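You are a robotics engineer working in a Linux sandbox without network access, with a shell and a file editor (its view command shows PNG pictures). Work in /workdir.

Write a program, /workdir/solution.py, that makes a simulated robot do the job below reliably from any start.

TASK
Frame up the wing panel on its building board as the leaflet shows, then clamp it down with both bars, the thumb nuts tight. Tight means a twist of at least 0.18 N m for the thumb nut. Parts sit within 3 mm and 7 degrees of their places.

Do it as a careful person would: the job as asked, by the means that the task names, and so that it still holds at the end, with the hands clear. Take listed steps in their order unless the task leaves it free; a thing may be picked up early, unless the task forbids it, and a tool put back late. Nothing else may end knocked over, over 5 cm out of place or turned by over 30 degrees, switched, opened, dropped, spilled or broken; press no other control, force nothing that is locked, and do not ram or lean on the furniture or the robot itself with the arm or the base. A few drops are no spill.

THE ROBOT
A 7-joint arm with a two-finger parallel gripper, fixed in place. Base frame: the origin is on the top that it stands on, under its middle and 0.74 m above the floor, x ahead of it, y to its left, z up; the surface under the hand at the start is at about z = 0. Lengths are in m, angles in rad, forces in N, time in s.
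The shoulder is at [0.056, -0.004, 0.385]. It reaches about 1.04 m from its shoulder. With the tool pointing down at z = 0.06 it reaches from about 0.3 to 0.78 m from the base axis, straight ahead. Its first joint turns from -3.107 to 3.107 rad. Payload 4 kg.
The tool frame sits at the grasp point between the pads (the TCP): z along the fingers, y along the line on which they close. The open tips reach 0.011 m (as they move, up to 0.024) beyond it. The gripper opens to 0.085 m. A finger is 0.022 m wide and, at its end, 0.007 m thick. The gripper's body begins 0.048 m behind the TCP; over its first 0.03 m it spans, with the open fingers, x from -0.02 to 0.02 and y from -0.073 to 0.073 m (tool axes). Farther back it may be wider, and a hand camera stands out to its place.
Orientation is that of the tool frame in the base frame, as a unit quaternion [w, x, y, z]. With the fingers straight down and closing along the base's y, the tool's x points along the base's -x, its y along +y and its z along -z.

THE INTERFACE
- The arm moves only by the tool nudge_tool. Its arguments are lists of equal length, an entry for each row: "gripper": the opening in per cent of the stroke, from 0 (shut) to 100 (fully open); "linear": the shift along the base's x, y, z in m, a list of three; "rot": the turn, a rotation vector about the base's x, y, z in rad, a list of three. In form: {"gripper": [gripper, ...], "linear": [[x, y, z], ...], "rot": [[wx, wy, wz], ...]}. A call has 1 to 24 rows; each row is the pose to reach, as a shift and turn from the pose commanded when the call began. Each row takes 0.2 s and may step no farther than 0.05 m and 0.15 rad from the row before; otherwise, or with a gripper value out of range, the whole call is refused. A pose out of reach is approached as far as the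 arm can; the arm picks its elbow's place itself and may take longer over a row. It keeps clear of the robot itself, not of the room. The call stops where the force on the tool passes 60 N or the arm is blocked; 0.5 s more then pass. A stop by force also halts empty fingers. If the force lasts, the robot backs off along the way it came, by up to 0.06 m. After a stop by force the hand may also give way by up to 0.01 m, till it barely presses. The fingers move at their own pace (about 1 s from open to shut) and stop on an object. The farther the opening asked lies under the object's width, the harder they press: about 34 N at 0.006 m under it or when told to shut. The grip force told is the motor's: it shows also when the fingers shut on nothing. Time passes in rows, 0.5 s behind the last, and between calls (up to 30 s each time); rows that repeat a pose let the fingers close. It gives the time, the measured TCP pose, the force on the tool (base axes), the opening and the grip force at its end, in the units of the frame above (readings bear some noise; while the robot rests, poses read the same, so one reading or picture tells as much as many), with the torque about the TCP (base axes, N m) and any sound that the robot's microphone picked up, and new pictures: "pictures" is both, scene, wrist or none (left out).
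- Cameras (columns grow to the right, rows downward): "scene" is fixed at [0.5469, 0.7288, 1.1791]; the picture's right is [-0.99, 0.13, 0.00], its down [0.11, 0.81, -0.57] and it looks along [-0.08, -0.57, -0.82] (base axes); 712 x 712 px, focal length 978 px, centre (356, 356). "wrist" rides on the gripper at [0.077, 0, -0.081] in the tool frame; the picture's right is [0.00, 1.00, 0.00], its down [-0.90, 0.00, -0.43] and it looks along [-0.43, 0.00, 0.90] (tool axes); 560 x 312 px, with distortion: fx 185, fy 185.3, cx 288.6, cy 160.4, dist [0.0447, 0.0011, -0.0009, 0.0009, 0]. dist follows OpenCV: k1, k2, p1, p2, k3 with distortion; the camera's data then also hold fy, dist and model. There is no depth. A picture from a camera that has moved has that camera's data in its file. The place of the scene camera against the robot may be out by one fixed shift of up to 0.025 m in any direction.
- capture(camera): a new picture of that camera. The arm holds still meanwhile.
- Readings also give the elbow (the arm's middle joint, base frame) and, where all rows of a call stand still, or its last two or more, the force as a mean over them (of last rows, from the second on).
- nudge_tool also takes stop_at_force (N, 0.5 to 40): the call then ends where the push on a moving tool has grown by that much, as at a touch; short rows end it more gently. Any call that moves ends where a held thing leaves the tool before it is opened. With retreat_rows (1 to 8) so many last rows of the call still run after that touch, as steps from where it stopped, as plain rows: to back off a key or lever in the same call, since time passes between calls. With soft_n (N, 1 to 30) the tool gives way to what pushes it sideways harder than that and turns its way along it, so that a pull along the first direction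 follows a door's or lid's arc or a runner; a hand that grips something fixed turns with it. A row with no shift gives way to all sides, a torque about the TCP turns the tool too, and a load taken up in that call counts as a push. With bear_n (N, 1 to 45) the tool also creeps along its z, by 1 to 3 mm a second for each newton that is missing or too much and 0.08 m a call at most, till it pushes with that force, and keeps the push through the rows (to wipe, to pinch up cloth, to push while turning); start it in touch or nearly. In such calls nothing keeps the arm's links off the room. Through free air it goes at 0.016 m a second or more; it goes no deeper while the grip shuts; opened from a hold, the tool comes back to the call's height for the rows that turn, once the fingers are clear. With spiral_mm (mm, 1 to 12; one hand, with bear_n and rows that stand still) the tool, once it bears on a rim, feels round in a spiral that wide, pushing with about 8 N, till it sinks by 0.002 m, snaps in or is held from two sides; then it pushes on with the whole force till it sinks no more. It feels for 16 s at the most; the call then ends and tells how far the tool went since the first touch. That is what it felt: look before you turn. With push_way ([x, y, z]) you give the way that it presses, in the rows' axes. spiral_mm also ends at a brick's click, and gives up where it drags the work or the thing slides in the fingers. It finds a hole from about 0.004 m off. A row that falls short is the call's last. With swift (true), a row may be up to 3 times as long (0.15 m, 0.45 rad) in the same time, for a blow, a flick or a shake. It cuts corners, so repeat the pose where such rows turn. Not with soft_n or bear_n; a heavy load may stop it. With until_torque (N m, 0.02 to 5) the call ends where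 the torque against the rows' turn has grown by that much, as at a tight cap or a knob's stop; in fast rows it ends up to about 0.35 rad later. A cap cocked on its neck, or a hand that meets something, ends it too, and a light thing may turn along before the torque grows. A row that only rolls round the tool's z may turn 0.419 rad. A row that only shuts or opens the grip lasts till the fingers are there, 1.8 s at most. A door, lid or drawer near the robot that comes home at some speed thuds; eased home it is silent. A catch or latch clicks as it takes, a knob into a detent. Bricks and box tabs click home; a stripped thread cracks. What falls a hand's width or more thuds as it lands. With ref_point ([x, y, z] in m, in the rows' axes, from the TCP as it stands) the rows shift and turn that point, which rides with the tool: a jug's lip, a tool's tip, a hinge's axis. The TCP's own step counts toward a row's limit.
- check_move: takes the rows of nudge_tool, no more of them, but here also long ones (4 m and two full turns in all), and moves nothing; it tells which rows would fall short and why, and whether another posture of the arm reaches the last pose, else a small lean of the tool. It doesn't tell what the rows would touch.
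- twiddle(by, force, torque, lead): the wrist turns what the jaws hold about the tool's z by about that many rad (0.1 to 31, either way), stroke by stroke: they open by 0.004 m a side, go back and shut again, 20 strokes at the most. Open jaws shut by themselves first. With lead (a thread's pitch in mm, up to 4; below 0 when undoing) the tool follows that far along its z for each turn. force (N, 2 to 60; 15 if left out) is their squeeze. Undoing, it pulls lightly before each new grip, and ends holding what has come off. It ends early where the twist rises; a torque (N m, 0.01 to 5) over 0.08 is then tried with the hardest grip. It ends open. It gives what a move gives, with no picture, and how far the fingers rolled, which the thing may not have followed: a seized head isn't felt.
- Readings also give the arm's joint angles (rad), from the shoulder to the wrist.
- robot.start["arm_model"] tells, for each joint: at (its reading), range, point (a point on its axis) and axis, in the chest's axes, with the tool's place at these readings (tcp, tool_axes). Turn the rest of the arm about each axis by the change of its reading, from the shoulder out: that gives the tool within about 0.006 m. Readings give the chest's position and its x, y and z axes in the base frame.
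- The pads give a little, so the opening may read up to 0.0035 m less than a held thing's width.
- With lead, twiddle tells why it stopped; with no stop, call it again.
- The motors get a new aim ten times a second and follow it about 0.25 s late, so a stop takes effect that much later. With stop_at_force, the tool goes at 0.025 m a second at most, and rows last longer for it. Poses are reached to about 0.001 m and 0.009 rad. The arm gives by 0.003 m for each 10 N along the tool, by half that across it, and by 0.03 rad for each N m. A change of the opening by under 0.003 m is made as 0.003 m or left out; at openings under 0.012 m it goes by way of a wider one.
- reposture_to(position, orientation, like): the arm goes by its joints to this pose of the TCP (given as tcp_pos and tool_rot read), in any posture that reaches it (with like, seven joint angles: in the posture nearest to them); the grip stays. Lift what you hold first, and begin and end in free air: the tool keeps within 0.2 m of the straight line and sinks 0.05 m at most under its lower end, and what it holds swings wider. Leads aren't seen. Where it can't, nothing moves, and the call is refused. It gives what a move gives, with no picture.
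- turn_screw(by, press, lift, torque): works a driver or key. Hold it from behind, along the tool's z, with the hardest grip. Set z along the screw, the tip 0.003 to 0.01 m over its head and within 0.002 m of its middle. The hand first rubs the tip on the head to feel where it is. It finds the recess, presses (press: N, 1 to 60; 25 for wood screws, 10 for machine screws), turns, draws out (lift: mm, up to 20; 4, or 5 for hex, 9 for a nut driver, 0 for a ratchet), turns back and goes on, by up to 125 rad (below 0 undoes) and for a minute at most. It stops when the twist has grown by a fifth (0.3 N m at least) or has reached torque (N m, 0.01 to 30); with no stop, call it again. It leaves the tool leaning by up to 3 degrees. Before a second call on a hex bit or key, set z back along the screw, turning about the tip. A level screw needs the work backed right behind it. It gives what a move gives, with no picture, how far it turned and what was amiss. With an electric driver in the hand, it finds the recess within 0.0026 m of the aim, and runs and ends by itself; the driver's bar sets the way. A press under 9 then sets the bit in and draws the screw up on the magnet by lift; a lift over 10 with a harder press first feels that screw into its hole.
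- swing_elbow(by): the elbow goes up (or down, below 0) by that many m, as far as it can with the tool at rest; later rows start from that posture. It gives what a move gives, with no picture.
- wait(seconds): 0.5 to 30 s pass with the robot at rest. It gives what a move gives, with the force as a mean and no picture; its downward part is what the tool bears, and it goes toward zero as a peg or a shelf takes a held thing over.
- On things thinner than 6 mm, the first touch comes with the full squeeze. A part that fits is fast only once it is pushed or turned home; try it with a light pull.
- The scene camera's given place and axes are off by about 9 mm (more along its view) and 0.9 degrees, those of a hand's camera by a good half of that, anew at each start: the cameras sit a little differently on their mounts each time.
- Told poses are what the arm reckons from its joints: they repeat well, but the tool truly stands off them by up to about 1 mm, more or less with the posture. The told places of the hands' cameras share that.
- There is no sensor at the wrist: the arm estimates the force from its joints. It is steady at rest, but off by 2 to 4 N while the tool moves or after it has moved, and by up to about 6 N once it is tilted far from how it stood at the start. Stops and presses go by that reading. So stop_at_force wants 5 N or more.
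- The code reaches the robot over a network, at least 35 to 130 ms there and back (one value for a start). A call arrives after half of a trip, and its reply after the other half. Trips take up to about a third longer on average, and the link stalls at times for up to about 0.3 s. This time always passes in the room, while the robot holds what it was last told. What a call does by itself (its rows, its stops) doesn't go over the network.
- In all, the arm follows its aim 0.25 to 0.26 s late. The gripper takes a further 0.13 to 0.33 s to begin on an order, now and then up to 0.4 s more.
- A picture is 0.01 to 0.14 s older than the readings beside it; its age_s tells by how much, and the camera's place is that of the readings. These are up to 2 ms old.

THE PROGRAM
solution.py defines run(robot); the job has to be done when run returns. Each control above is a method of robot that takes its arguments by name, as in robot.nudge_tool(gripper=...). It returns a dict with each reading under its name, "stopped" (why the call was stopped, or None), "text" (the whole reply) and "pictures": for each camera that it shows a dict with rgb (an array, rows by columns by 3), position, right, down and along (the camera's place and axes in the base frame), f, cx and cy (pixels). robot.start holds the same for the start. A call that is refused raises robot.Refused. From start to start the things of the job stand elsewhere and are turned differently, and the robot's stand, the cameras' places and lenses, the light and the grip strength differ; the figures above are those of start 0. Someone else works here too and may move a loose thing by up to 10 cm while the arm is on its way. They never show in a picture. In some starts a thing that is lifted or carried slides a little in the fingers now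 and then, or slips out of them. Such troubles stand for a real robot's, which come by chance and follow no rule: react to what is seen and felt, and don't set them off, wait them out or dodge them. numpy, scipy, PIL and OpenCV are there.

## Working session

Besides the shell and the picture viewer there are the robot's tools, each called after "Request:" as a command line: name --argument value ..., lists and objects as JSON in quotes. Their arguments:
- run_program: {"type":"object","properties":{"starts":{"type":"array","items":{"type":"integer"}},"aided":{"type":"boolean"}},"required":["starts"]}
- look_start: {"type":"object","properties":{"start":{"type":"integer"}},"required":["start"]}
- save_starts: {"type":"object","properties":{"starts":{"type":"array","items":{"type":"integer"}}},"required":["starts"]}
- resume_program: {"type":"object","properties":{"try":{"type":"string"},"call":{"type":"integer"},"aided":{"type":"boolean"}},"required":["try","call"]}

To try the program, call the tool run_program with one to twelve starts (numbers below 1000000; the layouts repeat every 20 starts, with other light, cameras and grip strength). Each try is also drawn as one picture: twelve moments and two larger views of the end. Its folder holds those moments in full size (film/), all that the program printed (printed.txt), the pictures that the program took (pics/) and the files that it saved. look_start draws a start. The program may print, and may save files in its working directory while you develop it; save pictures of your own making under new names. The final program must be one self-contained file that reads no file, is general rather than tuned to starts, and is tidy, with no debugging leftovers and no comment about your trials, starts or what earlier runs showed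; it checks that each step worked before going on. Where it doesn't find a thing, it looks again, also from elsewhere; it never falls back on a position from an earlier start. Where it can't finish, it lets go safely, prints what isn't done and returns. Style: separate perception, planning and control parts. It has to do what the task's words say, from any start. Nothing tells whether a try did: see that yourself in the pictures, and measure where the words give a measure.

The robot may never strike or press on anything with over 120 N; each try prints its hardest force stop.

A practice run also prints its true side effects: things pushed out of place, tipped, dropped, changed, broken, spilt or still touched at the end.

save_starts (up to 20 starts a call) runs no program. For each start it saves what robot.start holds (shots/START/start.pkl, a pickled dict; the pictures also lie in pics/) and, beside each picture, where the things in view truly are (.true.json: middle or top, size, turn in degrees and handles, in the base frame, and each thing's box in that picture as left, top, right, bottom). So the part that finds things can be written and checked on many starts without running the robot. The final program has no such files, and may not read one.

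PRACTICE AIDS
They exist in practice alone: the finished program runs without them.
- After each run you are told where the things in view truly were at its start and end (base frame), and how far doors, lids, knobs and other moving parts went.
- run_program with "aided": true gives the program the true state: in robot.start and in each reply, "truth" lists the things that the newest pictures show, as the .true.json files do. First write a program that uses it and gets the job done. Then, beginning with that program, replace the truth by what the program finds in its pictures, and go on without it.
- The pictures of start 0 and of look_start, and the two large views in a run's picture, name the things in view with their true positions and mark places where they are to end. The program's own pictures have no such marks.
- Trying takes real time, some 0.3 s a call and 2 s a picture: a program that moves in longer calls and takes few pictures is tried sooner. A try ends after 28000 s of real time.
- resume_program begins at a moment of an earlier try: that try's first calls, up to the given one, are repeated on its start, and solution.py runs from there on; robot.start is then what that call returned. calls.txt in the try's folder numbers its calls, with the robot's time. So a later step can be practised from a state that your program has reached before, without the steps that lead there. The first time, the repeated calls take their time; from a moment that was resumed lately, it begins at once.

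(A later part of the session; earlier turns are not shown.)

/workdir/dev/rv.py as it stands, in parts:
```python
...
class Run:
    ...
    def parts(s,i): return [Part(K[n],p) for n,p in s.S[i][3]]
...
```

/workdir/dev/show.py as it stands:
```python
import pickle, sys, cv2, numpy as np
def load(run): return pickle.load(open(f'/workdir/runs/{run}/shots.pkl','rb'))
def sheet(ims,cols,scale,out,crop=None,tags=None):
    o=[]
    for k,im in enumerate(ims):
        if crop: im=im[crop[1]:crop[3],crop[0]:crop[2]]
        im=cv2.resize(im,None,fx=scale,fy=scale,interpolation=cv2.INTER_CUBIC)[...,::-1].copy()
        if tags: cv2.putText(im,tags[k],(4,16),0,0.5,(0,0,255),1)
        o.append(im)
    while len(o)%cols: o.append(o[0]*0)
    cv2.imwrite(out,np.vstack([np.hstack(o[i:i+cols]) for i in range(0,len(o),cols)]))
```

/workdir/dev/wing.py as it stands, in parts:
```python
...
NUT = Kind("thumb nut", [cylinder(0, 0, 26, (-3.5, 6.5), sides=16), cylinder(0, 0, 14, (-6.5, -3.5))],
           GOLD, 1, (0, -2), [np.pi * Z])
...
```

```bash
cd /workdir; cat src/e_control.py src/f_lookout.py
```

```text
# ======================================================================================
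# Control
# ======================================================================================

class FellShort(Setback):
    """The arm did not get to its aim."""


class Arm:
    """Moves the hand through poses in the board frame."""

    ROW_SHIFT, ROW_TURN, CALL_ROWS = 0.04, 0.11, 18

    def __init__(self, robot):
        self.robot, self.reading = robot, robot.start
        self.chain = Chain(robot.start)
        self.calibration = self.space = None
        self.aim, self.opening = self.told, STROKE

    @property
    def told(self):
        turn = Rotation.from_quat(np.roll(self.reading["tool_rot"], -1))
        return pose(self.reading["tcp_pos"], turn.as_rotvec())

    @property
    def joints(self):
        return np.array(self.reading["joint angles"])

    @property
    def tool(self):
        return self.calibration.from_told(self.joints) @ self.told

    @property
    def width(self):
        return self.reading["width"]

    @property
    def is_holding(self):
        return self.width > 0.3 * MM and self.reading["grasp_force"] >= 3

    def shoot(self, camera="wrist"):
        picture = self.robot.capture(camera=camera)["pictures"][camera]
        return Shot(camera, picture, self.told, self.joints, self.width)

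    def _take(self, reading, aim=None):
        """Takes in the reply to a move; gives False if the move was stopped."""
        self.reading, stopped = reading, reading["stopped"]
        self.aim = self.told if stopped or aim is None else aim
        if stopped and "left the tool" in stopped:
            raise Setback("the part slipped out of the fingers")
        return not stopped

    def _nudge(self, aims, **guards):
        reading = self.robot.nudge_tool(
            gripper=[100 * self.opening / STROKE] * len(aims),
            linear=[(aim[:3, 3] - self.aim[:3, 3]).tolist() for aim in aims],
            rot=[turn_of(aim @ inv(self.aim)).tolist() for aim in aims], **guards)
        return self._take(reading, aims[-1])

    def follow(self, poses, step=ROW_SHIFT, settle=0, **guards):
        """Goes through the poses; gives False if one of the guards ended the move."""
        to_told = inv(self.calibration.from_told(self.joints))
        aims, last = [], self.aim
        for goal in (to_told @ tool for tool in poses):
            shift, turn = goal[:3, 3] - last[:3, 3], turn_of(goal @ inv(last))
            count = int(np.ceil(max(norm(shift) / step, norm(turn) / self.ROW_TURN) - 0.002))
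            aims += [moved_to(pose(turn=share * turn) @ last, last[:3, 3] + share * shift)
                     for share in np.arange(1, count + 1) / count]
            last = aims[-1] if aims else last
        aims += [last] * settle
        for first in range(0, len(aims), self.CALL_ROWS):
            if not self._nudge(aims[first:first + self.CALL_ROWS], **guards):
                if guards:
                    return False
                raise Setback(f"the arm was stopped: {self.reading['stopped']}")
            lag = twist_of(inv(self.aim) @ self.told)
            if norm(lag[:3]) > 0.012 or norm(lag[3:]) > 0.07:
                self.aim = self.told
                raise FellShort("the arm fell short of its aim")
        return True

    def rise_to(self, height, step=0.02):
        self.follow([raised(self.tool, max(height - self.tool[2, 3], 0))], step=step)

    def travel(self, goal, load=None):
        """Goes to a pose by way of the free air over the table."""
        def route():
            return self.space.route(self.tool, goal, self.opening, self.joints[-1], load)

        try:
            self.follow(route(), settle=1)
        except FellShort:
            self.go_to_hub()
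            self.follow(route(), settle=1)

    def go_to_hub(self):
        """Rises, and goes by the joints to a pose high over the board with the elbow up."""
        with contextlib.suppress(FellShort):
            self.rise_to(0.3)
        goal = self.calibration.board @ self.space.hub(0.3)
        self._take(self.robot.reposture_to(
            position=goal[:3, 3].tolist(), like=self.chain.posture(goal).tolist(),
            orientation=np.roll(Rotation.from_matrix(goal[:3, :3]).as_quat(), 1).tolist()), goal)

    def straighten(self):
        """Undoes a flipped wrist, and lifts an elbow that has sunk to one side."""
        if abs(self.joints[4]) > 2 and self.joints[5] < -0.5:
            self.go_to_hub()
        if abs(self.joints[2]) > 0.5:
            self._take(self.robot.swing_elbow(by=0.3), self.aim)

    def settle_at(self, goal):
        """Goes straight to a pose nearby and takes out what the readings show to be amiss."""
        for attempt in range(4):
            self.follow([goal], step=0.02, settle=1)
            shift = self.calibration.board[:3, :3] @ (goal - self.tool)[:3, 3]
            turn = turn_of(goal @ inv(self.tool))
            if np.abs(shift).max() < 0.6 * MM and np.abs(turn).max() < 0.005:
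                return
            self.aim = self.told

    def touch(self, goal, force=9):
        """Creeps to a pose, or until it meets something; gives how far it stays off."""
        self.follow([goal], step=3 * MM, stop_at_force=force)
        return norm((self.tool - goal)[:3, 3])

    def set_opening(self, opening):
        self.opening = float(np.clip(opening, 0, STROKE))
        self._nudge([self.aim] * 2)

    def bottom_out(self, depth):
        """Goes on down by some depth, and leans lightly on what the fingertips meet."""
        if not self.follow([raised(self.tool, -depth)], step=3 * MM, stop_at_force=6):
            self.follow([raised(self.tool, -3 * MM)], settle=1)

    def twiddle(self, **settings):
        """Turns what is between the fingers, stroke by stroke; tells whether it met the torque."""
        self._take(self.robot.twiddle(**settings))
        self.opening = round(self.width, 3)
        return "torque" in (self.reading["stopped"] or "")


class Lookout:
    """Takes the camera round, and keeps track of where the parts are."""

    # Looks at the empty board: where along it, the camera's side, and its tilt to that side.
    BOARD_LOOKS = [(-0.1, 180, 0), (0.03, 180, -22), (0.03, 180, 22), (0.1, 135, 0), (0.1, 90, 0),
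                   (0, 90, 20), (-0.1, 90, 0), (-0.1, 45, 0), (-0.03, 0, 22), (-0.03, 0, -15),
                   (0.1, 0, 0)]
    # Looks at the table all round the board: where, and the camera's side.
    TABLE_LOOKS = [(0.24, 0.05, 90), (0.33, 0.05, 90), (0.36, -0.03, 0), (0.44, 0.05, 90),
                   (0.44, 0.21, 90), (0.39, 0.32, 0), (0.33, 0.33, 90), (0.32, 0.21, 90),
                   (0.19, 0.21, 90), (0.05, 0.21, 90), (-0.09, 0.21, 90), (-0.22, 0.2, 90),
                   (-0.34, 0.18, 90), (-0.34, 0.05, 90), (-0.24, 0.05, 90)]
    NEAR_SIDE_LOOKS = [(x, -0.08, 90) for x in (-0.5, -0.3, -0.1, 0.1, 0.3, 0.5)]
    TABLE_AREA, SEARCH_AREA = ((0.04, 0.14), (0.52, 0.3)), ((0, 0.07), (0.68, 0.37))
    # The room left to the leaflet until it has been seen: the line of its foot, and its end.
    LEAFLET_ROOM = 0.28, 0.27
    CONVINCING = 0.65

    def __init__(self, arm):
        self.arm, self.plan = arm, Plan()
        self.parts, self.table_views, self.latest_views = [], [], []

    def view(self, camera="wrist"):
        return View(self.arm.shoot(camera), self.arm.calibration)

    def others(self, part):
        return [other for other in self.parts if other is not part]

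    def shots_of(self, looks):
        """A shot for each target, heading, tilt and distance that the arm can get to."""
        for target, heading, tilt, distance in looks:
            goal = self.arm.space.viewpoint(np.array(target), heading, np.array(tilt), distance)
            if goal is not None:
                self.arm.straighten()
                with contextlib.suppress(Setback):
                    self.arm.travel(goal)
                yield self.arm.shoot()

    def views_of(self, looks):
        return [View(shot, self.arm.calibration) for shot in self.shots_of(looks)]

    @staticmethod
    def looks_down(spots, turn=0, distance=0.21):
        return [((x, y, 0), (side + turn) * DEG, 0 * Z, distance) for x, y, side in spots]

    def board_looks(self):
        return [((x, 0.01, 0), side * DEG, tilt * DEG * direction((side + 90) * DEG), 0.2)
                for x, side, tilt in self.BOARD_LOOKS]

    def nook_looks(self):
        """Looks at the table beyond the leaflet's end."""
        foot, end = self.arm.space.leaflet
        return [(end + x, foot + 0.08, side) for x, side in ((0.09, 90), (0.1, 0), (0.2, 45))]

    def find_board(self):
        """Finds the board roughly, in either camera; gives the scene camera's shot and sighting."""
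        arm, yaws = self.arm, np.arange(0, 360, 4) * DEG
        for camera in ("scene", "wrist", "scene", "wrist"):
            shot = arm.shoot(camera)
            seen = self.plan.search(shot.picture, told_camera(shot.picture), (0.35, 0), 0.45, yaws)
            if seen:
                board = told_camera(shot.picture) @ inv(seen.camera)
                return pose((*board[:2, 3], 0), heading_of(board[:3, 0]) * Z)
        raise Trouble("the building board was not found")

    def calibrate(self):
        """Finds the board and the cameras' true places; gives the shots that were taken."""
        arm = self.arm
        calibration = arm.calibration = Calibration(arm.chain, self.find_board())
        arm.space = Workspace(arm.chain, calibration.board, self.LEAFLET_ROOM)
        shots, sightings = [], []
        for shot in self.shots_of([((0, 0, 0), 90 * DEG, 0 * Z, 0.33), *self.board_looks()]):
            shots.append(shot)
            sightings += self.sight_board(shot, 0.03 if sightings else 0.09)
            if sightings:
                calibration.fit(sightings)
                arm.space = Workspace(arm.chain, calibration.board, self.LEAFLET_ROOM)
        if len(sightings) < 6:
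            raise Trouble("the building board was not seen well enough")
        for shot in self.shots_of(self.looks_down(self.TABLE_LOOKS)):
            shots.append(shot)
            sightings += self.sight_board(shot, 0.015)
        misses = calibration.fit(sightings)
        calibration.fit([pair for pair, miss in zip(sightings, misses) if miss < 3 * MM])
        calibration.white["wrist"] = self.plan.paper_colour(sightings)
        shot = arm.shoot("scene")
        camera = inv(calibration.board) @ told_camera(shot.picture)
        seen = self.plan.search(shot.picture, camera, (0, 0), 0.08, np.array([-4, 0, 4]) * DEG)
        if seen:
            calibration.scene_camera = seen.camera
            calibration.white["scene"] = self.plan.paper_colour([(shot, seen)])
        return shots

    def sight_board(self, shot, radius):
        seen = self.plan.search(shot.picture, self.arm.calibration.camera(shot), (0, 0), radius,
                                np.array([-4, 0, 4]) * DEG, (-0.01, 0, 0.01))
        return [(shot, seen)] if seen else []

    def survey(self):
        """Finds the board, the leaflet and the parts."""
        arm = self.arm
        views = self.table_views = [View(shot, arm.calibration) for shot in self.calibrate()]
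        leaflet = find_leaflet(views, self.LEAFLET_ROOM[0] - 0.03) or self.LEAFLET_ROOM
        arm.space = Workspace(arm.chain, arm.calibration.board, leaflet)
        self.parts = list(filter(self.is_on_table, find_kit(views, *self.TABLE_AREA)))
        if len(self.parts) < len(SEATS):
            views += self.views_of(self.looks_down(self.nook_looks()))
            self.parts = list(filter(self.is_on_table, find_kit(views, *self.TABLE_AREA)))
        for part in self.parts:
            part.pose = rest_fit(part, best_views(part, views, 9), self.others(part), 2 * MM).part.pose
        arm.space.racks = racks_under(self.parts)

    def sightings(self, lost, known):
        """What looks like a lost part, other than the known ones: near its last place, then all over."""
        views, near = list(self.latest_views), lost.middle
        for radius in (0.05, 0.13):
            spots = [near + radius * direction(angle * DEG) for angle in (0, 90, 180, 270)]
            views += self.views_of(self.looks_down((x, y, 90) for x, y, _ in spots))
            yield from find_strays(lost, views, known, near[:2], (0.34, 0.26))
        for turn, distance in ((0, 0.21), (45, 0.26)):
            spots = self.nook_looks() + self.TABLE_LOOKS + self.NEAR_SIDE_LOOKS
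            views += self.views_of(self.looks_down(spots, turn, distance))
            yield from find_strays(lost, views, known, *self.SEARCH_AREA)

    def search(self, lost, known):
        """Finds a part like a lost one that is not among the known ones."""
        for sighting in filter(self.is_on_table, self.sightings(lost, known)):
            if found := self.confirm(sighting, known):
                return found
        raise Trouble(f"no {lost.kind.name} was found")

    def confirm(self, guess, others, views=()):
        """Looks closely at where a part is thought to be; gives it as it is there, or None."""
        self.latest_views = [*views, *self.inspect(guess)]
        fit = refit(guess, self.latest_views, others, Clutter(self.arm.space.racks, others).ground)
        return fit.part if worth_of(fit) > self.CONVINCING and is_possible(fit.part, others) else None

    def is_on_table(self, part):
        return self.arm.space.is_on_table(part.middle)

    def inspect(self, part):
        """Views of a part from both sides, at both ends if it is long."""
        kind = part.kind
        along = unit(part.axis * FLAT)
        along *= np.sign(along @ self.arm.tool[:3, 0]) or 1
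        reach = kind.length / 2 - 0.02
        looks = [(reach, 1), (reach, -1), (-reach, -1), (-reach, 1)] if reach > 0.1 else [(0, 1), (0, -1)]
        return self.views_of((part.middle + shift * along + side * 0.09 * np.cross(Z, along),
                              heading_of(along), 0 * Z, 0.17) for shift, side in looks)

    def locate(self, part):
        """Finds out where a part is now, by looking where it should be, and then further afield.

        A part that the fingers keep missing is looked for afresh in any case.
        """
        others = self.others(part)
        found = self.confirm(part, others, [self.view()])
        part.pose = (found if found and part.balks % 3 < 2 else self.search(part, others)).pose

    def clearings(self, part):
        """A few bare spots on the table where a part can be laid, as frames with x along it."""
        half_size = part.kind.length / 2 + 15 * MM, 35 * MM
        for looks in ([], self.NEAR_SIDE_LOOKS):
            self.table_views += self.views_of(self.looks_down(looks))
            spots = self.arm.space.clearings(part.kind, self.others(part))
            bare = (spot for spot in spots if is_bare(self.table_views, spot, half_size))
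            if found := list(itertools.islice(bare, 4)):
                return found
        raise Trouble(f"there is no room to lay the {part.kind.name} down")
```

```bash
cd /workdir/dev; cat d6.py; cat m2.py; grep -n -i "twiddle" ../runs/030_start20/log.txt | cut -c1-420
```

```text
RESUME=None
NUM=int(re.search(r'start(\d+)',os.getcwd()).group(1)); RUN=int(re.search(r'(\d+)_start',os.getcwd()).group(1))
def flips(B,kinds):
    a=B.arm; L=B.lookout
    for k,kind in enumerate(kinds):
        STATE['tag']=k; say(k,kind.name,'call',STATE.get('n'),'t',a.reading['time_s'])
        try:
            part=[p for p in L.parts if p.kind is kind and p not in B.seated.values()][0]; B.seated[k]=part; home=part.pose
            tumbler=len(kinds)==1; done=0
            for attempt in range(14 if tumbler else 8):
                try:
                    if part.stance is kind.upright:
                        say('   UPRIGHT')
                        if done and not tumbler: break
                        roll=(55 if (k+done)%2 else -55)*DEG
                        grip,goal=B.pick(part,kind.upright,B.berths(part,kind.upright,roll,0.02),LOOSE); done+=1
                        a.travel(goal@grip,Part(kind,inv(grip))); B.withdraw(kind.width+0.02); part.pose=moved_to(goal,np.r_[goal[:2,3],0.005])
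                    else: B.rearrange(part)
                except Setback: B.let_go()
                L.locate(part)
            say('   END',part.stance is kind.upright)
            if part.stance is kind.upright and not tumbler:
                with B.holding(part,[home@t for t in kind.symmetries]) as tool: B.lower(tool,itertools.cycle(B.PROBES),0.0035,0.001)
                L.locate(part); say('   HOME',tw(inv(home)@part.pose))
        except (Trouble,a.robot.Refused) as e:
            say(''.join(traceback.format_tb(e.__traceback__)[-3:]),'GAVEUP',repr(e)); print('GAVE UP',STATE['tag'],repr(e)); B.withdraw(0.04)
def sabotage(B,p):
    rng=np.random.default_rng(RUN*1000+NUM); f=Arm.travel; done=set()
    def travel(a,goal,load=None):
        if load is not None and STATE['tag'] not in done:
            done.add(STATE['tag'])
            if rng.random()<p[load.kind.name]:
                route=a.space.route(a.tool,goal,a.opening,a.joints[-1],load)
                k=int(rng.choice([2,3,3,3,3,4,4,5])); k=min(k,len(route)-1); say('   SABOTAGE',k,'of',len(route),route[k][:3,3]*1000)
                a.follow(route[:k]); a.opening=load.kind.width+0.012; a._nudge([a.aim]*2); raise Setback('sabotage')
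        f(a,goal,load)
    Arm.travel=travel
def measure(B):
    a=B.arm
    for seat in SEATS[-2:]:
        tool=seat.pose@grip_on(NUT.upright,0*Z,heading_of(seat.middle-a.space.shoulder),0)
        a.opening=0.036; a.travel(raised(tool,0.024)); a.settle_at(tool); a.set_opening(0)
        for ang in (0,0.01,0.02,0.03,0.05,0.08,0.12,0.2):
            a.follow([tool@pose(turn=ang*Z)],settle=3)
            say('   NUT cmd %.0f told %.1f torque %.0f'%(ang/DEG,turn_of(inv(tool)@a.tool)[2]/DEG,a.reading['torque'][2]*1000))
        B.withdraw(0.036)
def full(B,first):
    for seat in SEATS[first:]:
        try: B.install(seat)
        except (Trouble,B.arm.robot.Refused) as e:
            say(''.join(traceback.format_tb(e.__traceback__)[-3:]),'GAVEUP',repr(e)); print('GAVE UP',STATE['tag'],repr(e)); dump(B,'statefail%d.pkl'%STATE['tag'])
            if STATE['tag']<3: return
            B.withdraw(0.04)
    say('20 review'); STATE['tag']=20
    wrap(None,'rest_fit',lambda r,g,*x: say('   review',g.kind.name,'%.2f %d'%(r.support,r.matches),tw(inv(g.pose)@r.part.pose),vs(g)))
    B.review(); print('seated',len(B.seated))
def DEV(B,first):
    t0=time.time(); f=Arm._take
    def guard(*a):
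        if time.time()-t0>3000: raise RuntimeError('wall clock')
        return f(*a)
    Arm._take=guard
    if NUM<20: flips(B,{1:[LEADING_EDGE],2:[STRINGER],3:[REAR_SPAR],7:[LEADING_EDGE],17:[MAIN_SPAR],6:[REAR_SPAR],5:[STRINGER]}[NUM])
    elif NUM<40: full(B,first); measure(B)
    else:
        sabotage(B,{'main spar':.4,'rear spar':.4,'trailing edge':.5,'root rib':.25,'wing rib':.15,'leading edge':.5,'top stringer':.5,'tip block':.35,'bar':.2,'thumb nut':.25}); full(B,first)

# ---------------- dev ----------------
import re, pickle, os, sys, time, traceback
def _f(x): return '%.1f'%x
np.set_printoptions(formatter={'float':_f},linewidth=200)
LOG=open('log.txt','w'); SHOTS=[]; STATE={}
def say(*a):
    with np.printoptions(formatter={'float':_f},linewidth=200): print(*a,file=LOG,flush=True)
NAMES={'trailing edge':'trailing edge strip','leading edge':'leading edge strip','tip block':'wing tip block'}
def truth_of(part,reading):
    t=reading.get('truth')
    if not t: return None
    t=t['things'] if isinstance(t,dict) else t
    TB=STATE['TB']; L=[(apply(inv(TB),x['centre']),x['yaw']-np.degrees(heading_of(TB[:3,0])),x['tilt']) for x in t if x['name']==NAMES.get(part.kind.name,part.kind.name)]
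    return min(L,key=lambda x:norm(x[0]-part.middle)) if L else None
def vs(part,at=None):
    at=part.pose if at is None else at
    t=truth_of(Part(part.kind,at),STATE.get('cap',{}))
    if t is None or part.kind in(BAR,NUT) and 0: return ''
    return 'true-est [%.1f %.1f %.1f] yaw %.1f tilt %.1f'%(*(t[0]-at[:3,3])*1000,(t[1]-np.degrees(heading_of(at[:3,0]))+90)%180-90,t[2])
def tw(m): 
    t=twist_of(m); return np.r_[t[:3]*1000,np.degrees(t[3:])]
def wrap(cls,name,after):
    f=getattr(cls,name) if cls else globals()[name]
    def g(*a,**k):
        r=f(*a,**k); after(r,*a,**k); return r
    setattr(cls,name,g) if cls else globals().__setitem__(name,g)
def brief(r): return ' | '.join(l for l in r['text'].split(chr(10)) if not re.match('(time_s|tool_rot|joint|elbow|chest|grasp_f|truth|truly)',l))[:600]
class Spy:
    def __init__(s,r): s.r=r; s.start=r.start; s.Refused=r.Refused; s.n=0
    def __getattr__(s,n):
        def f(**k):
            r=getattr(s.r,n)(**k); s.n+=1; STATE['n']=s.n
            if n=='capture': STATE['cap']=r
            elif r['stopped'] and 'stop_at_force' not in k or n in('twiddle','reposture_to'): say('   !',n,r['stopped'],brief(r) if n=='twiddle' else '')
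            return r
        return f
def spy(B):
    def shot(r,*a,**k): SHOTS.append((STATE.get('tag'),tuple(r),STATE['cap'].get('truth'),[(p.kind.name,p.pose) for p in B.lookout.parts]))
    wrap(Arm,'shoot',shot)
    def fitted(r,guess,views,*a,**k):
        who=sys._getframe(2).f_code.co_name
        if who not in('survey','identify','<listcomp>','rest_fit','best_guess','steady_fit','slid_fit','refit','held','review') and sys._getframe(3).f_code.co_name!='survey': say('   fit',who,'#%d'%(len(SHOTS)-1),'%.2f %d'%(r.support,r.matches),tw(inv(guess.pose)@r.part.pose),vs(r.part))
    def fitted2(r,g): say('   fit locate','#%d'%(len(SHOTS)-1),'%.2f %d'%(r.support,r.matches),tw(r.part.pose),'stance',[s is r.part.stance for s in g.kind.stances].index(True),vs(r.part))
    wrap(None,'fit_part',fitted); wrap(None,'refit',lambda r,g,*a: (fitted2(r,g)))
    wrap(Arm,'touch',lambda r,a,goal,*x,**k: say('   touch',(a.tool-goal)[:3,3]*1000,np.array(a.reading['force']),'stop' if a.reading['stopped'] else '','call',STATE['n']))
    wrap(Arm,'settle_at',lambda r,a,goal: say('   settled',tw(pose(-goal[:3,3])@a.tool@inv(goal)@pose(goal[:3,3]))))
    wrap(Workspace,'grasp',lambda r,s,p,*a,**k: say('   grasp',p.middle*1000,None if r[0] is None else np.r_[r[0].grip[:3,3]*1000,np.degrees(heading_and_tilt(r[0].pick)[0]),np.degrees(heading_and_tilt(r[0].pick)[1][:2]),r[0].bite.opening*1000,r[0].bite.cost]))
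    wrap(None,'misfit',lambda r,p,s: sys._getframe(2).f_code.co_name=='holding' or say('   misfit %.1f x'%(r*3),tw(inv(s.pose)@p.pose),'| seat',vs(p,s.pose)))
    wrap(Lookout,'search',lambda r,*a: say('   SEARCH',tw(r.pose)))
    wrap(Arm,'set_opening',lambda r,a,o: o==0 and say('   shut %.1f'%(a.width*1000)))
    wrap(Lookout,'clearings',lambda r,*a: say('   CLEARING',r[0][:2,3]*1000,len(r)))
    wrap(Workspace,'drags',lambda r,w,p,o: say('   DRAG balks',p.balks,*[(x[0][:3,3]*1000,x[1][:2]*1000) for x in r]))
    wrap(Arm,'travel',lambda r,a,g,*x: g[2,3]>0.24 and g[2,2]>0 and (say('   ramp joints',np.degrees(a.joints),'t',a.reading['time_s'])))
    wrap(Builder,'held',lambda r,b,p,g: say('   held #%d'%(len(SHOTS)-1),tw(g@inv(r)),vs(p,b.arm.tool@inv(r))))
    for n in ('stand_up','prop','tumble','topple','drag','lay_out'):
        def ann(n,f):
            def g(b,p): 
                k=len(SHOTS)
                try: return f(b,p)
                except NoGrasp: k=None; raise
                finally: k is None or say('   WAY',n)
            return g
        setattr(Builder,n,ann(n,getattr(Builder,n)))
    ini=Setback.__init__
    def dropped(s,*a): ini(s,*a); say('   DROPPED',*a,'call',STATE.get('n'))
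    Setback.__init__=dropped
    f=Builder.install
    def install(s,seat):
        i=SEATS.index(seat); STATE['tag']=i; dump(B,'state%d.pkl'%i); say(i,seat.kind.name,'call',STATE.get('n'),'t',s.arm.reading['time_s']); f(s,seat)
    Builder.install=install
def dump(B,name):
    c=B.arm.calibration
    pickle.dump(dict(cal={k:v for k,v in c.__dict__.items() if k!='chain'},leaflet=B.arm.space.leaflet,home=STATE.get('home'),parts=[(p.kind.name,p.pose,p in B.seated.values()) for p in B.lookout.parts],aim=B.arm.aim,opening=B.arm.opening,start={k:v for k,v in STATE['start'].items() if k not in('pictures','truth')},TB=STATE['TB'],n=STATE.get('n')),open(name,'wb'))
def restore(B,name):
    d=pickle.load(open(name,'rb')); K={s.kind.name:s.kind for s in SEATS}; a=B.arm
    a.chain=Chain(d['start']); a.calibration=Calibration(a.chain,None); a.calibration.__dict__.update(d['cal']); a.space=Workspace(a.chain,a.calibration.board,d['leaflet'])
    a.aim,a.opening=d['aim'],d['opening']; STATE.update(TB=d['TB'],start=d['start'])
    B.arm.opening=round(B.arm.width,3)
    for n,p,s in d['parts']:
        B.lookout.parts.append(Part(K[n],p)); s and B.seated.__setitem__(min(SEATS,key=lambda q:norm(q.middle-p[:3,3])+(q.kind is not K[n])),B.lookout.parts[-1])
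    STATE['home']=d['home']; a.space.racks=racks_under([Part(K[n],p) for n,p in d['home']])
    S=pickle.load(open(os.path.dirname(name)+'/shots.pkl','rb'))
    S=[s for s in S if s[0] is None]; SHOTS.extend(S)
    B.lookout.table_views=[View(Shot(*s[1]),a.calibration) for s in S if s[1][0]=='wrist'][:27]
def run(robot):
    robot=Spy(robot); B=Builder(robot); spy(B); STATE['start']=robot.start; first=0
    try:
        num=int(re.search(r'start(\d+)',os.getcwd()).group(1))
        if RESUME: run_,name,first=RESUME[num]; restore(B,'/workdir/runs/%s_start%d/state%s.pkl'%(run_,num,name))
        else:
            B.lookout.survey(); sys.path.insert(0,'/workdir/dev'); import cal
            STATE['TB']=cal.Wof(num%20)@pose([0.0042,-0.1731,0]) if robot.start.get('truth') else B.arm.calibration.board
            STATE['home']=[(p.kind.name,p.pose) for p in B.lookout.parts]
            say('found',len(B.lookout.parts),'leaflet',np.array(B.arm.space.leaflet)*1000,'board',tw(inv(STATE['TB'])@B.arm.calibration.board))
        DEV(B,first)
    except Exception as e:
        say(''.join(traceback.format_tb(e.__traceback__)[-4:]),repr(e)); print('FAILED at',STATE.get('tag'),repr(e))
    finally:
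        pickle.dump(SHOTS,open('shots.pkl','wb'))
        if B.arm.space: STATE.setdefault('TB',np.eye(4)); dump(B,'stateend.pkl')
205:   ! twiddle None tcp_pos: [0.5281, 0.0373, 0.073] | force: [1.9, -1.3, -0.4] | mean force: [2.04, -1.38, -0.47] | torque: [0.23, 0.22, -0.01] | width: 0.0383 | fingers rolled: 14.992 | strokes: 6
207:   ! twiddle None tcp_pos: [0.5279, 0.0376, 0.0732] | force: [2.1, -0.4, 0.7] | mean force: [2.05, -0.41, 0.76] | torque: [0.12, 0.11, 0.06] | width: 0.0389 | fingers rolled: 14.992 | strokes: 6
209:   ! twiddle the twist at the wrist rose to the torque asked for tcp_pos: [0.5284, 0.0375, 0.0753] | force: [0.6, -0.6, -0.7] | mean force: [0.62, -0.65, -0.63] | torque: [0.07, 0.05, -0.1] | width: 0.0392 | fingers rolled: 8.622 | strokes: 5 | stopped: the twist at the wrist rose to the torque asked for
211:   ! twiddle the twist at the wrist rose to the torque asked for tcp_pos: [0.5286, 0.0378, 0.0763] | force: [3.4, -2.1, 0.6] | mean force: [3.26, -2.12, 0.43] | torque: [0.29, 0.39, -0.03] | width: 0.0365 | fingers rolled: 7.051 | strokes: 7 | stopped: the twist at the wrist rose to the torque asked for
224:   ! twiddle None tcp_pos: [0.367, -0.1238, 0.0733] | force: [0.4, -1.6, 0.8] | mean force: [0.59, -1.28, 0.71] | torque: [0.34, -0.01, 0.03] | width: 0.0392 | fingers rolled: 14.992 | strokes: 6
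226:   ! twiddle None tcp_pos: [0.3669, -0.1237, 0.0726] | force: [4.7, -0.3, -0.7] | mean force: [4.74, -0.32, -0.68] | torque: [0.16, 0.71, 0.03] | width: 0.0373 | fingers rolled: 14.992 | strokes: 6
228:   ! twiddle the twist at the wrist rose to the torque asked for tcp_pos: [0.3672, -0.1237, 0.0747] | force: [3.1, -2.7, -0.9] | mean force: [3.05, -2.58, -0.78] | torque: [0.55, 0.46, -0.13] | width: 0.0365 | fingers rolled: 8.535 | strokes: 5 | stopped: the twist at the wrist rose to the torque asked for
230:   ! twiddle the twist at the wrist rose to the torque asked for tcp_pos: [0.367, -0.1238, 0.0755] | force: [3.3, -1.3, -0.4] | mean force: [3.36, -1.3, -0.4] | torque: [0.18, 0.43, -0.1] | width: 0.0373 | fingers rolled: 0.855 | strokes: 2 | stopped: the twist at the wrist rose to the torque asked for
```

```bash
cd /workdir/dev; cat t32.py; time python t32.py
```

```text
from rv import *
import time,sys
for name in '023_0 023_1 023_2 023_3 022_4 022_5 022_6 022_7 022_8 019_9 023_10 023_11 022_12 022_13 019_14 022_15 022_16 019_17 019_18 022_19'.split():
    R=Run(name.replace('_','_start')); first=next(i for i,x in enumerate(R.S) if x[3]); P=R.parts(first); seated=[]
    out=[]; t=time.time()
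    TV=[R.view(i) for i in range(first) if R.S[i][1][0]=='wrist'][1:]
    cl=[]
    for kind in (MAIN_SPAR,WING_RIB):
        sp=(s for s in R.space.clearings(kind,P) if is_bare(TV,s,(kind.length/2+15*MM,35*MM)))
        f=list(itertools.islice(sp,4)); cl.append('%d %s'%(len(f),np.round(f[0][:2,3]*1000) if f else ''))
    t1=time.time()-t; t=time.time()
    for i,seat in enumerate(SEATS):
        p=min((q for q in P if q.kind is seat.kind and q not in seated),key=lambda q:norm(q.middle-seat.middle))
        goals=[seat.pose@t_ for t_ in p.kind.symmetries]
        if p.kind is TIP_BLOCK: goals=[raised(seat.pose,0.0065)]
        if p.kind is NUT: goals=[raised(seat.pose,0.0065)@pose(turn=a*Z) for a in np.arange(0,360,30)*DEG]
        try:
            g,goal=R.space.grasp(p,p.kind.upright,[q for q in P if q is not p],goals,EXACT)
            out.append('%.0f'%(np.degrees(norm(heading_and_tilt(g.pick)[1])))+('c%.0f'%g.bite.cost if g.bite.cost else ''))
        except NoGrasp: out.append('%d:NONE'%i)
        p.pose=seat.pose; seated.append(p)
    print(name,' '.join(out),'%.1fs'%(time.time()-t),'|',*cl,'%.1fs'%t1,flush=True)
023_0 0 0 6c30 0 0 0 0 3 0 0 0 3 5 0 0 3 0 0 0 47c45 6.5s | 2 [-120. -135.] 4 [440. 180.] 1.3s
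023_1 0 0 0 0 0 0 0 3 0 0 0 3 5 0 0 3 0 0 0 22 3.1s | 2 [-120. -135.] 4 [440. 180.] 1.0s
023_2 0 0 3c15 0 0 0 0 0 0 0 3 2 3 0 0 0 5 10 0 5 2.7s | 4 [-120. -135.] 4 [440. 215.] 0.7s
023_3 2 0 3c15 0 0 0 0 3 0 3 8 10 10 5 0 5 0 8 15 0 3.3s | 0  4 [-295. -135.] 0.9s
022_4 0 0 0 0 0 0 0 3 0 0 0 3 5 0 0 3 0 0 0 0 2.6s | 3 [-120. -135.] 4 [440. 180.] 1.0s
022_5 0 0 0 0 0 0 0 0 3 3 0 0 0 0 0 0 0 0 0 0 2.6s | 4 [-120. -135.] 4 [475. 145.] 0.7s
022_6 0 0 0 0 0 0 0 0 0 0 3 3 2 0 0 0 5 8 0 2 2.6s | 4 [-120. -170.] 4 [-120. -170.] 0.5s
022_7 2 0 3c15 0 0 0 0 3 0 3 8 10 10 5 0 5 0 7 0 0 3.0s | 0  4 [440. 145.] 0.8s
022_8 2 0 0 0 0 0 0 3 0 3 8 10 10 5 0 5 0 8 23 2 3.4s | 0  4 [440. 145.] 0.8s
019_9 0 0 0 0 0 0 0 3 3 3 3 0 5 0 0 3 0 0 2 0 2.7s | 4 [-120. -135.] 4 [475. 180.] 0.7s
023_10 0 0 3c15 0 0 0 0 0 0 0 3 0 2 0 0 0 5 10 0 0 2.6s | 4 [-120. -170.] 4 [ -85. -170.] 0.5s
023_11 0 0 0 0 0 0 0 3 3 3 3 0 5 0 0 3 0 0 0 0 2.7s | 4 [-120. -135.] 4 [440. 215.] 0.8s
022_12 0 0 0 0 0 0 0 0 3 3 0 0 3 0 0 0 0 0 0 0 2.6s | 4 [-120. -135.] 4 [475. 215.] 0.7s
022_13 7 0 0 0 0 0 0 0 0 5 5 8 7 10 0 3 0 5 0 0 2.8s | 0  4 [440. 110.] 1.1s
019_14 0 0 0 0 0 0 0 0 0 0 3 0 2 0 0 0 5 7 0 0 2.7s | 4 [-120. -135.] 4 [440. 215.] 0.6s
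022_15 0 0 0 0 0 0 0 3 0 0 0 2 5 0 0 3 0 0 0 0 2.6s | 3 [-120. -135.] 4 [440. 180.] 1.1s
022_16 2 0 0 0 0 0 0 3 0 3 8 10 10 5 0 5 0 8 0 0 3.1s | 0  4 [440. 180.] 0.8s
019_17 0 0 0 0 0 0 0 0 0 5 10c15 21c30 0 0 0 17 0 0 33 25 3.2s | 4 [  55. -135.] 4 [  55. -170.] 0.6s
019_18 0 0 0 0 0 0 0 3 0 0 0 3 5 0 0 3 0 0 23 0 3.2s | 2 [-120. -135.] 4 [440. 180.] 1.1s
022_19 0 0 3c15 0 0 0 0 3 0 0 0 2 5 0 0 3 0 0 0 0 2.7s | 3 [-120. -135.] 4 [440. 180.] 1.0s
real	1m29.772s
user	1m17.469s
sys	0m2.508s
```

```bash
cd /workdir; ls runs/030_start20 | head -50; cat runs/030_start20/printed.txt | head; grep -h "twiddle" runs/02[3-9]*/log.txt runs/030*/log.txt | grep rose | sed -E 's/.*torque: \[[^,]*, [^,]*, ([^]]*)\].*rolled: ([0-9.]*) . strokes: ([0-9]*).*/\2:\3/' | tr '\n' ' '
```

```text
calls.txt
film
film.png
log.txt
pics
printed.txt
shots.pkl
solution.py
state0.pkl
state1.pkl
state10.pkl
state11.pkl
state12.pkl
state13.pkl
state14.pkl
state15.pkl
state16.pkl
state17.pkl
state18.pkl
state19.pkl
state2.pkl
state3.pkl
state4.pkl
state5.pkl
state6.pkl
state7.pkl
state8.pkl
state9.pkl
stateend.pkl
seated 20
8.779:5 3.91:4 8.517:5 3.63:3 0.035:2 0.035:2 8.168:6 0.314:2 8.081:5 0.367:2 8.168:5 0.192:2 8.447:5 0.017:2 4.136:5 8.063:5 0.035:2 8.098:5 0.017:2 8.186:6 0.942:2 8.081:6 0.209:2 7.994:5 0.035:2 8.063:5 0.209:2 8.622:5 7.051:7 8.535:5 0.855:2 8.168:6 0.367:2 
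```

```bash
cd /workdir; tail -60 runs/030_start20/calls.txt | cut -c1-260; ls runs | tail -30
```

```text
546 1168.4 s capture
547 1170.4 s nudge_tool
548 1170.5 s capture
549 1172.7 s nudge_tool
550 1172.7 s capture
551 1176.9 s nudge_tool
552 1177.0 s capture
553 1179.0 s nudge_tool
554 1179.0 s capture
555 1181.1 s swing_elbow
556 1183.5 s nudge_tool
557 1183.5 s capture
558 1186.9 s nudge_tool
559 1187.0 s capture
560 1189.5 s nudge_tool
561 1189.6 s capture
562 1191.1 s nudge_tool
563 1191.2 s capture
564 1193.0 s nudge_tool
565 1193.0 s capture
566 1195.6 s nudge_tool
567 1195.7 s capture
568 1197.3 s swing_elbow
569 1200.7 s nudge_tool
570 1200.7 s capture
571 1205.2 s swing_elbow
572 1208.6 s nudge_tool
573 1208.7 s capture
574 1211.2 s nudge_tool
575 1211.3 s capture
576 1217.9 s nudge_tool
577 1220.4 s nudge_tool
578 1221.6 s nudge_tool
579 1222.9 s nudge_tool
580 1224.2 s nudge_tool
581 1225.6 s nudge_tool
582 1227.0 s nudge_tool
583 1228.3 s nudge_tool
584 1229.7 s nudge_tool
585 1231.0 s nudge_tool
586 1232.4 s nudge_tool
587 1233.7 s nudge_tool
588 1235.1 s nudge_tool
589 1236.0 s nudge_tool
590 1238.6 s nudge_tool
591 1239.8 s nudge_tool
592 1240.7 s nudge_tool
593 1241.7 s nudge_tool
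594 1242.6 s nudge_tool
595 1244.0 s nudge_tool
596 1245.3 s nudge_tool
597 1246.7 s nudge_tool
598 1248.1 s nudge_tool
599 1249.4 s nudge_tool
600 1250.8 s nudge_tool
601 1252.1 s nudge_tool
602 1253.5 s nudge_tool
603 1254.8 s nudge_tool
604 1256.2 s nudge_tool
605 1257.1 s nudge_tool
028_start2
028_start3
028_start4
028_start5
028_start6
028_start7
029_start1
029_start17
029_start2
029_start20
029_start21
029_start3
029_start44
029_start45
029_start48
029_start49
029_start52
029_start7
030_start1
030_start20
030_start40
030_start41
030_start42
030_start43
030_start46
030_start47
030_start50
030_start53
030_start57
030_start7
```

```bash
cd /workdir/dev; cat st.sh; ./st.sh 030_start41 18 40; ./st.sh 030_start41 19 40;  head -3 ../runs/030_start41/log.txt; head -3 ../runs/030_start57/log.txt; ./st.sh 030_start57 18 40; ./st.sh 030_start57 19 40; cat rv.py; cat t56.py
```

```text
#!/bin/bash
# st.sh run step : the log of one step
awk -v s="$2" '/^[0-9]+ [a-z]/{on=($1==s)} on' /workdir/runs/$1/log.txt | grep -v "settled\|^  File\|^    \+[a-z~^]\|^Trace" | sed 's/tcp_pos.*| torque/torque/; s/| stopped.*//; s/true-est/T-E/' | cut -c1-${3:-150}
18 thumb nut call 724 t 1009.9
   grasp [262.8 261.2 6.5] [-0.0 -0.0 21
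   fit pick #215 1.00 38 [0.1 -0.4 -0.0 
   touch [-0.5 -0.1 0.7] [-0.3 3.2 2.4] 
   shut 25.9
   held #216 [-0.0 0.0 0.0 -0.0 0.0 -0.0
   touch [-0.0 -0.3 0.9] [1.7 2.4 0.5]  
   ! twiddle None torque: [-0.34, 0.01, 
   ! twiddle None torque: [-0.3, -0.09, 
   ! twiddle the twist at the wrist rose
   ! twiddle the twist at the wrist rose
   fit locate #219 0.84 41 [-129.9 84.7 
   misfit 0.3 x [0.1 -0.3 0.0 -0.0 0.0 -
19 thumb nut call 766 t 1267.3
   CLEARING [440.0 180.0] 4
   CLEARING [440.0 180.0] 4
   DRAG balks 0
   WAY drag
 GAVEUP Trouble('the thumb nut is stuck 
found 20 leaflet [282.0 242.0] board [-0.4 0.2 0.3 0.0 0.0 -0.0]
0 main spar call 65 t 108.3
   grasp [-4.0 173.1 19.8] [0.0 -0.0 18.1 -180.0 -0.0 0.0 10.0 0.0]
found 20 leaflet [286.0 194.0] board [0.5 -0.6 0.3 -0.0 -0.0 -0.0]
0 main spar call 63 t 105.5
   grasp [-3.8 173.1 19.6] [-0.0 0.0 18.1 0.0 -0.0 -0.0 10.0 0.0]
18 thumb nut call 758 t 1066.3
   grasp [329.2 302.4 6.4] [-6.4 -3.7 23
   fit pick #230 1.00 32 [-0.3 -0.1 -0.0
   touch [0.1 -0.0 -0.3] [2.0 -2.2 1.3] 
   shut 24.1
   SABOTAGE 4 of 21 [270.5 272.6 103.1]
   DROPPED sabotage call 769
   fit locate #233 0.04 4 [298.0 287.9 7
   fit locate #239 0.94 75 [266.3 301.9 
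   SEARCH [266.3 301.9 3.5 -16.9 6.4 -44
   misfit 454.3 x [396.3 216.9 -48.0 -16
   CLEARING [55.0 -135.0] 4
   CLEARING [55.0 -135.0] 4
   DRAG balks 0
   WAY drag
 GAVEUP Trouble('the thumb nut is stuck 
19 thumb nut call 791 t 1109.5
   CLEARING [55.0 -135.0] 4
   CLEARING [55.0 -135.0] 4
   DRAG balks 0
   WAY drag
 GAVEUP Trouble('the thumb nut is stuck 
# load a run of the real program
import pickle,cv2,numpy as np,os
from wing import *
from show import sheet
np.set_printoptions(precision=2,suppress=True,linewidth=200)
K={s.kind.name:s.kind for s in SEATS}
class Run:
    def __init__(s,name):
        s.name=name; d=s.state=pickle.load(open(f'/workdir/runs/{name}/stateend.pkl','rb'))
        s.chain=Chain(d['start']); s.cal=Calibration(s.chain,None); s.cal.__dict__.update(d['cal']); s.TB=d['TB']
        s.S=pickle.load(open(f'/workdir/runs/{name}/shots.pkl','rb')); s._v={}
        s.space=Workspace(s.chain,s.cal.board,d['leaflet'])
        s.space.racks=racks_under([Part(K[n],p) for n,p in d.get('home') or next(x[3] for x in s.S if x[3])])
    def view(s,i):
        if i not in s._v: s._v[i]=View(Shot(*s.S[i][1]),s.cal)
        return s._v[i]
    def parts(s,i): return [Part(K[n],p) for n,p in s.S[i][3]]
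    def truth(s,i):
        t=s.S[i][2]; t=t['things'] if isinstance(t,dict) else t
        return [(x['name'],apply(inv(s.TB),x['centre'])*1000,x['yaw']-np.degrees(heading_of(s.TB[:3,0])),x['tilt']) for x in t]
def tw(m):
    t=twist_of(m); return np.r_[t[:3]*1000,np.degrees(t[3:])]
def overlay(view,part,others,scale=3,reach=2.5,centre=None,size=None,paint=False):
    im=view.picture['rgb']
    if paint: im=np.dstack([np.clip(view.paints[part.kind.paint]*600+60,0,255).astype(np.uint8)]*3)
    im=cv2.resize(im,None,fx=scale,fy=scale,interpolation=cv2.INTER_CUBIC).copy()
    o=Outline(view,part,Surroundings(others,part.kind.paint))
    if len(o.points):
        pl,sh,_=o.measure(part.pose,reach); px=view.project(apply(part.pose,o.points))[0]
        out=unit(view.project(apply(part.pose,o.points+0.2*MM*o.outward))[0]-px)
        for p,d,s_,n in zip(px,pl,sh,out):
            a=((p+0.5)*scale-0.5); b=((p+d*n+0.5)*scale-0.5)
            cv2.circle(im,tuple(np.int32(a*8)),10,(0,200,0) if s_ else (255,0,255),-1,cv2.LINE_AA,3)
            if s_: cv2.line(im,tuple(np.int32(a*8)),tuple(np.int32(b*8)),(255,0,0),1,cv2.LINE_AA,3)
    if centre is not None:
        c=(view.project(np.array(centre))[0]*scale).astype(int); w,h=size
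        im=cv2.copyMakeBorder(im,h,h,w,w,0)[np.clip(c[1],0,im.shape[0])+h//2:,np.clip(c[0],0,im.shape[1])+w//2:][:h,:w]
    return im
from rv import *
R=Run('029_start52'); k=96; P=R.parts(len(R.S)-1); S=R.space
P=R.parts(max(i for i,s in enumerate(R.S) if s[0]==11)); me=min((q for q in P if q.kind is WING_RIB),key=lambda q:norm(q.middle-(0.21,0.024,0))); O=[q for q in P if q is not me]
for q in O:
    if is_over_board(q.middle): pass
O96=[q for q in R.parts(97) if norm(q.middle-me.middle)>0.003]
V=[R.view(i) for i in (95,96)]; C=Clutter(S.racks,O)
f=refit(me,V,O96,C.ground); print(tw(f.part.pose),worth_of(f),f.support,f.matches)
def ways(p):
    for st in p.kind.stances:
        g=next(S.grasps(p,st,C,LOOSE),None); print([s is st for s in p.kind.stances].index(True),st is p.stance,g and (np.round(g.bite.spot*1000),np.round(np.degrees(heading_and_tilt(g.pick)[1])),g.bite.opening,g.bite.cost))
    print([(np.round(t[:3,3]*1000),np.round(s*1000)) for t,s in S.drags(p,O)])
ways(f.part)
ways(Part(WING_RIB,pose((0.2136,0.0246,0.008),(0,-38*DEG,0))))
```

```bash
cd /workdir/dev; cat > t60.py <<'E'
from rv import *
import sys
for name in '023_0 023_1 030_41 030_20 030_40 019_17 030_57 022_8 019_18 023_3 030_43 023_2 030_42'.split():
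    R=Run(name.replace('_','_start')); first=next(i for i,x in enumerate(R.S) if x[3]); P=R.parts(first)
    print(name,'leaflet',np.array(R.space.leaflet)*1000,'shoulder',R.space.shoulder*1000,[np.round(p.middle*1000) for p in P if p.kind is NUT])
E
python t60.py; sed -n '/^def find_leaflet/,/^def /p' ../src/c_perception.py
```

```text
023_0 leaflet [274. 196.] shoulder [ 227.66 -219.49  384.32] [array([341., 178.,  12.]), array([279., 392.,   6.])]
023_1 leaflet [282. 218.] shoulder [ 227.39 -219.52  384.11] [array([254., 308.,   7.]), array([263., 261.,   7.])]
030_41 leaflet [282. 242.] shoulder [ 227.5  -219.55  384.46] [array([254., 309.,   6.]), array([263., 261.,   7.])]
030_20 leaflet [292. 228.] shoulder [ 227.89 -219.41  384.36] [array([342., 178.,  12.]), array([279., 392.,   7.])]
030_40 leaflet [292. 218.] shoulder [ 227.29 -219.54  384.86] [array([341., 178.,  12.]), array([279., 392.,   7.])]
019_17 leaflet [286. 194.] shoulder [-387.64 -219.7   384.01] [array([329., 302.,   6.]), array([440.,  -7.,   7.])]
030_57 leaflet [286. 194.] shoulder [-387.89 -219.38  384.63] [array([329., 302.,   6.]), array([440.,  -7.,   6.])]
022_8 leaflet [282. 218.] shoulder [ 169.87 -201.85  384.41] [array([301., 355.,   6.]), array([252., 300.,   7.])]
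019_18 leaflet [282. 228.] shoulder [ 227.52 -219.37  384.18] [array([463.,  45.,   6.]), array([263., 330.,   8.])]
023_3 leaflet [278. 218.] shoulder [ 169.96 -201.68  384.54] [array([265., 308.,   5.]), array([448., 146.,   6.])]
030_43 leaflet [278. 214.] shoulder [ 170.17 -202.04  384.76] [array([266., 308.,   7.]), array([447., 146.,   7.])]
023_2 leaflet [280. 212.] shoulder [ 327.39 -219.35  384.71] [array([412.,   5.,   6.]), array([151., 112.,   7.])]
030_42 leaflet [280. 216.] shoulder [ 327.4  -219.33  384.59] [array([412.,   5.,   6.]), array([151., 112.,   7.])]
def find_leaflet(views, beyond):
    """Where the leaflet's foot runs along the table and where it ends, or None.

    Its footprint is where no view shows the table's own tint.
    """
    grid = ground_grid((0.15, beyond + 0.08), (0.35, 0.08), 2 * MM)
    images = [view.without(cv2.blur(view.paints["warm"], (3, 3)), []) for view in views]
    tint = consensus(lay_flat(views, images, grid), 0.0)
    foreign = np.nan_to_num(tint - np.nanpercentile(tint, 30), nan=1) > 0.03
    rows = np.flatnonzero(foreign[:, 50:150].mean(axis=1) < 0.5)
    if not len(rows) or rows[-1] > len(grid) - 10:
        return None
    band = foreign[rows[-1] + 10:rows[-1] + 50].mean(axis=0)
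    x, y, _ = grid[rows[-1] + 1, np.cumsum(band - 0.5).argmax()]
    return y, x


def is_bare(views, spot, half_size):
```

```bash
cd /workdir; python - <<'E'
import cv2,glob
f=sorted(glob.glob('runs/030_start57/film/*')); print(f[-3:])
g=sorted(glob.glob('runs/030_start41/film/*'))
a=cv2.imread(f[-1]); b=cv2.imread(g[-1]); print(a.shape)
cv2.imwrite('v/a.png',cv2.hconcat([a,b]))
E
```

```text
['runs/030_start57/film/09_869s.png', 'runs/030_start57/film/10_1017s.png', 'runs/030_start57/film/11_1149s.png']
(400, 640, 3)
```

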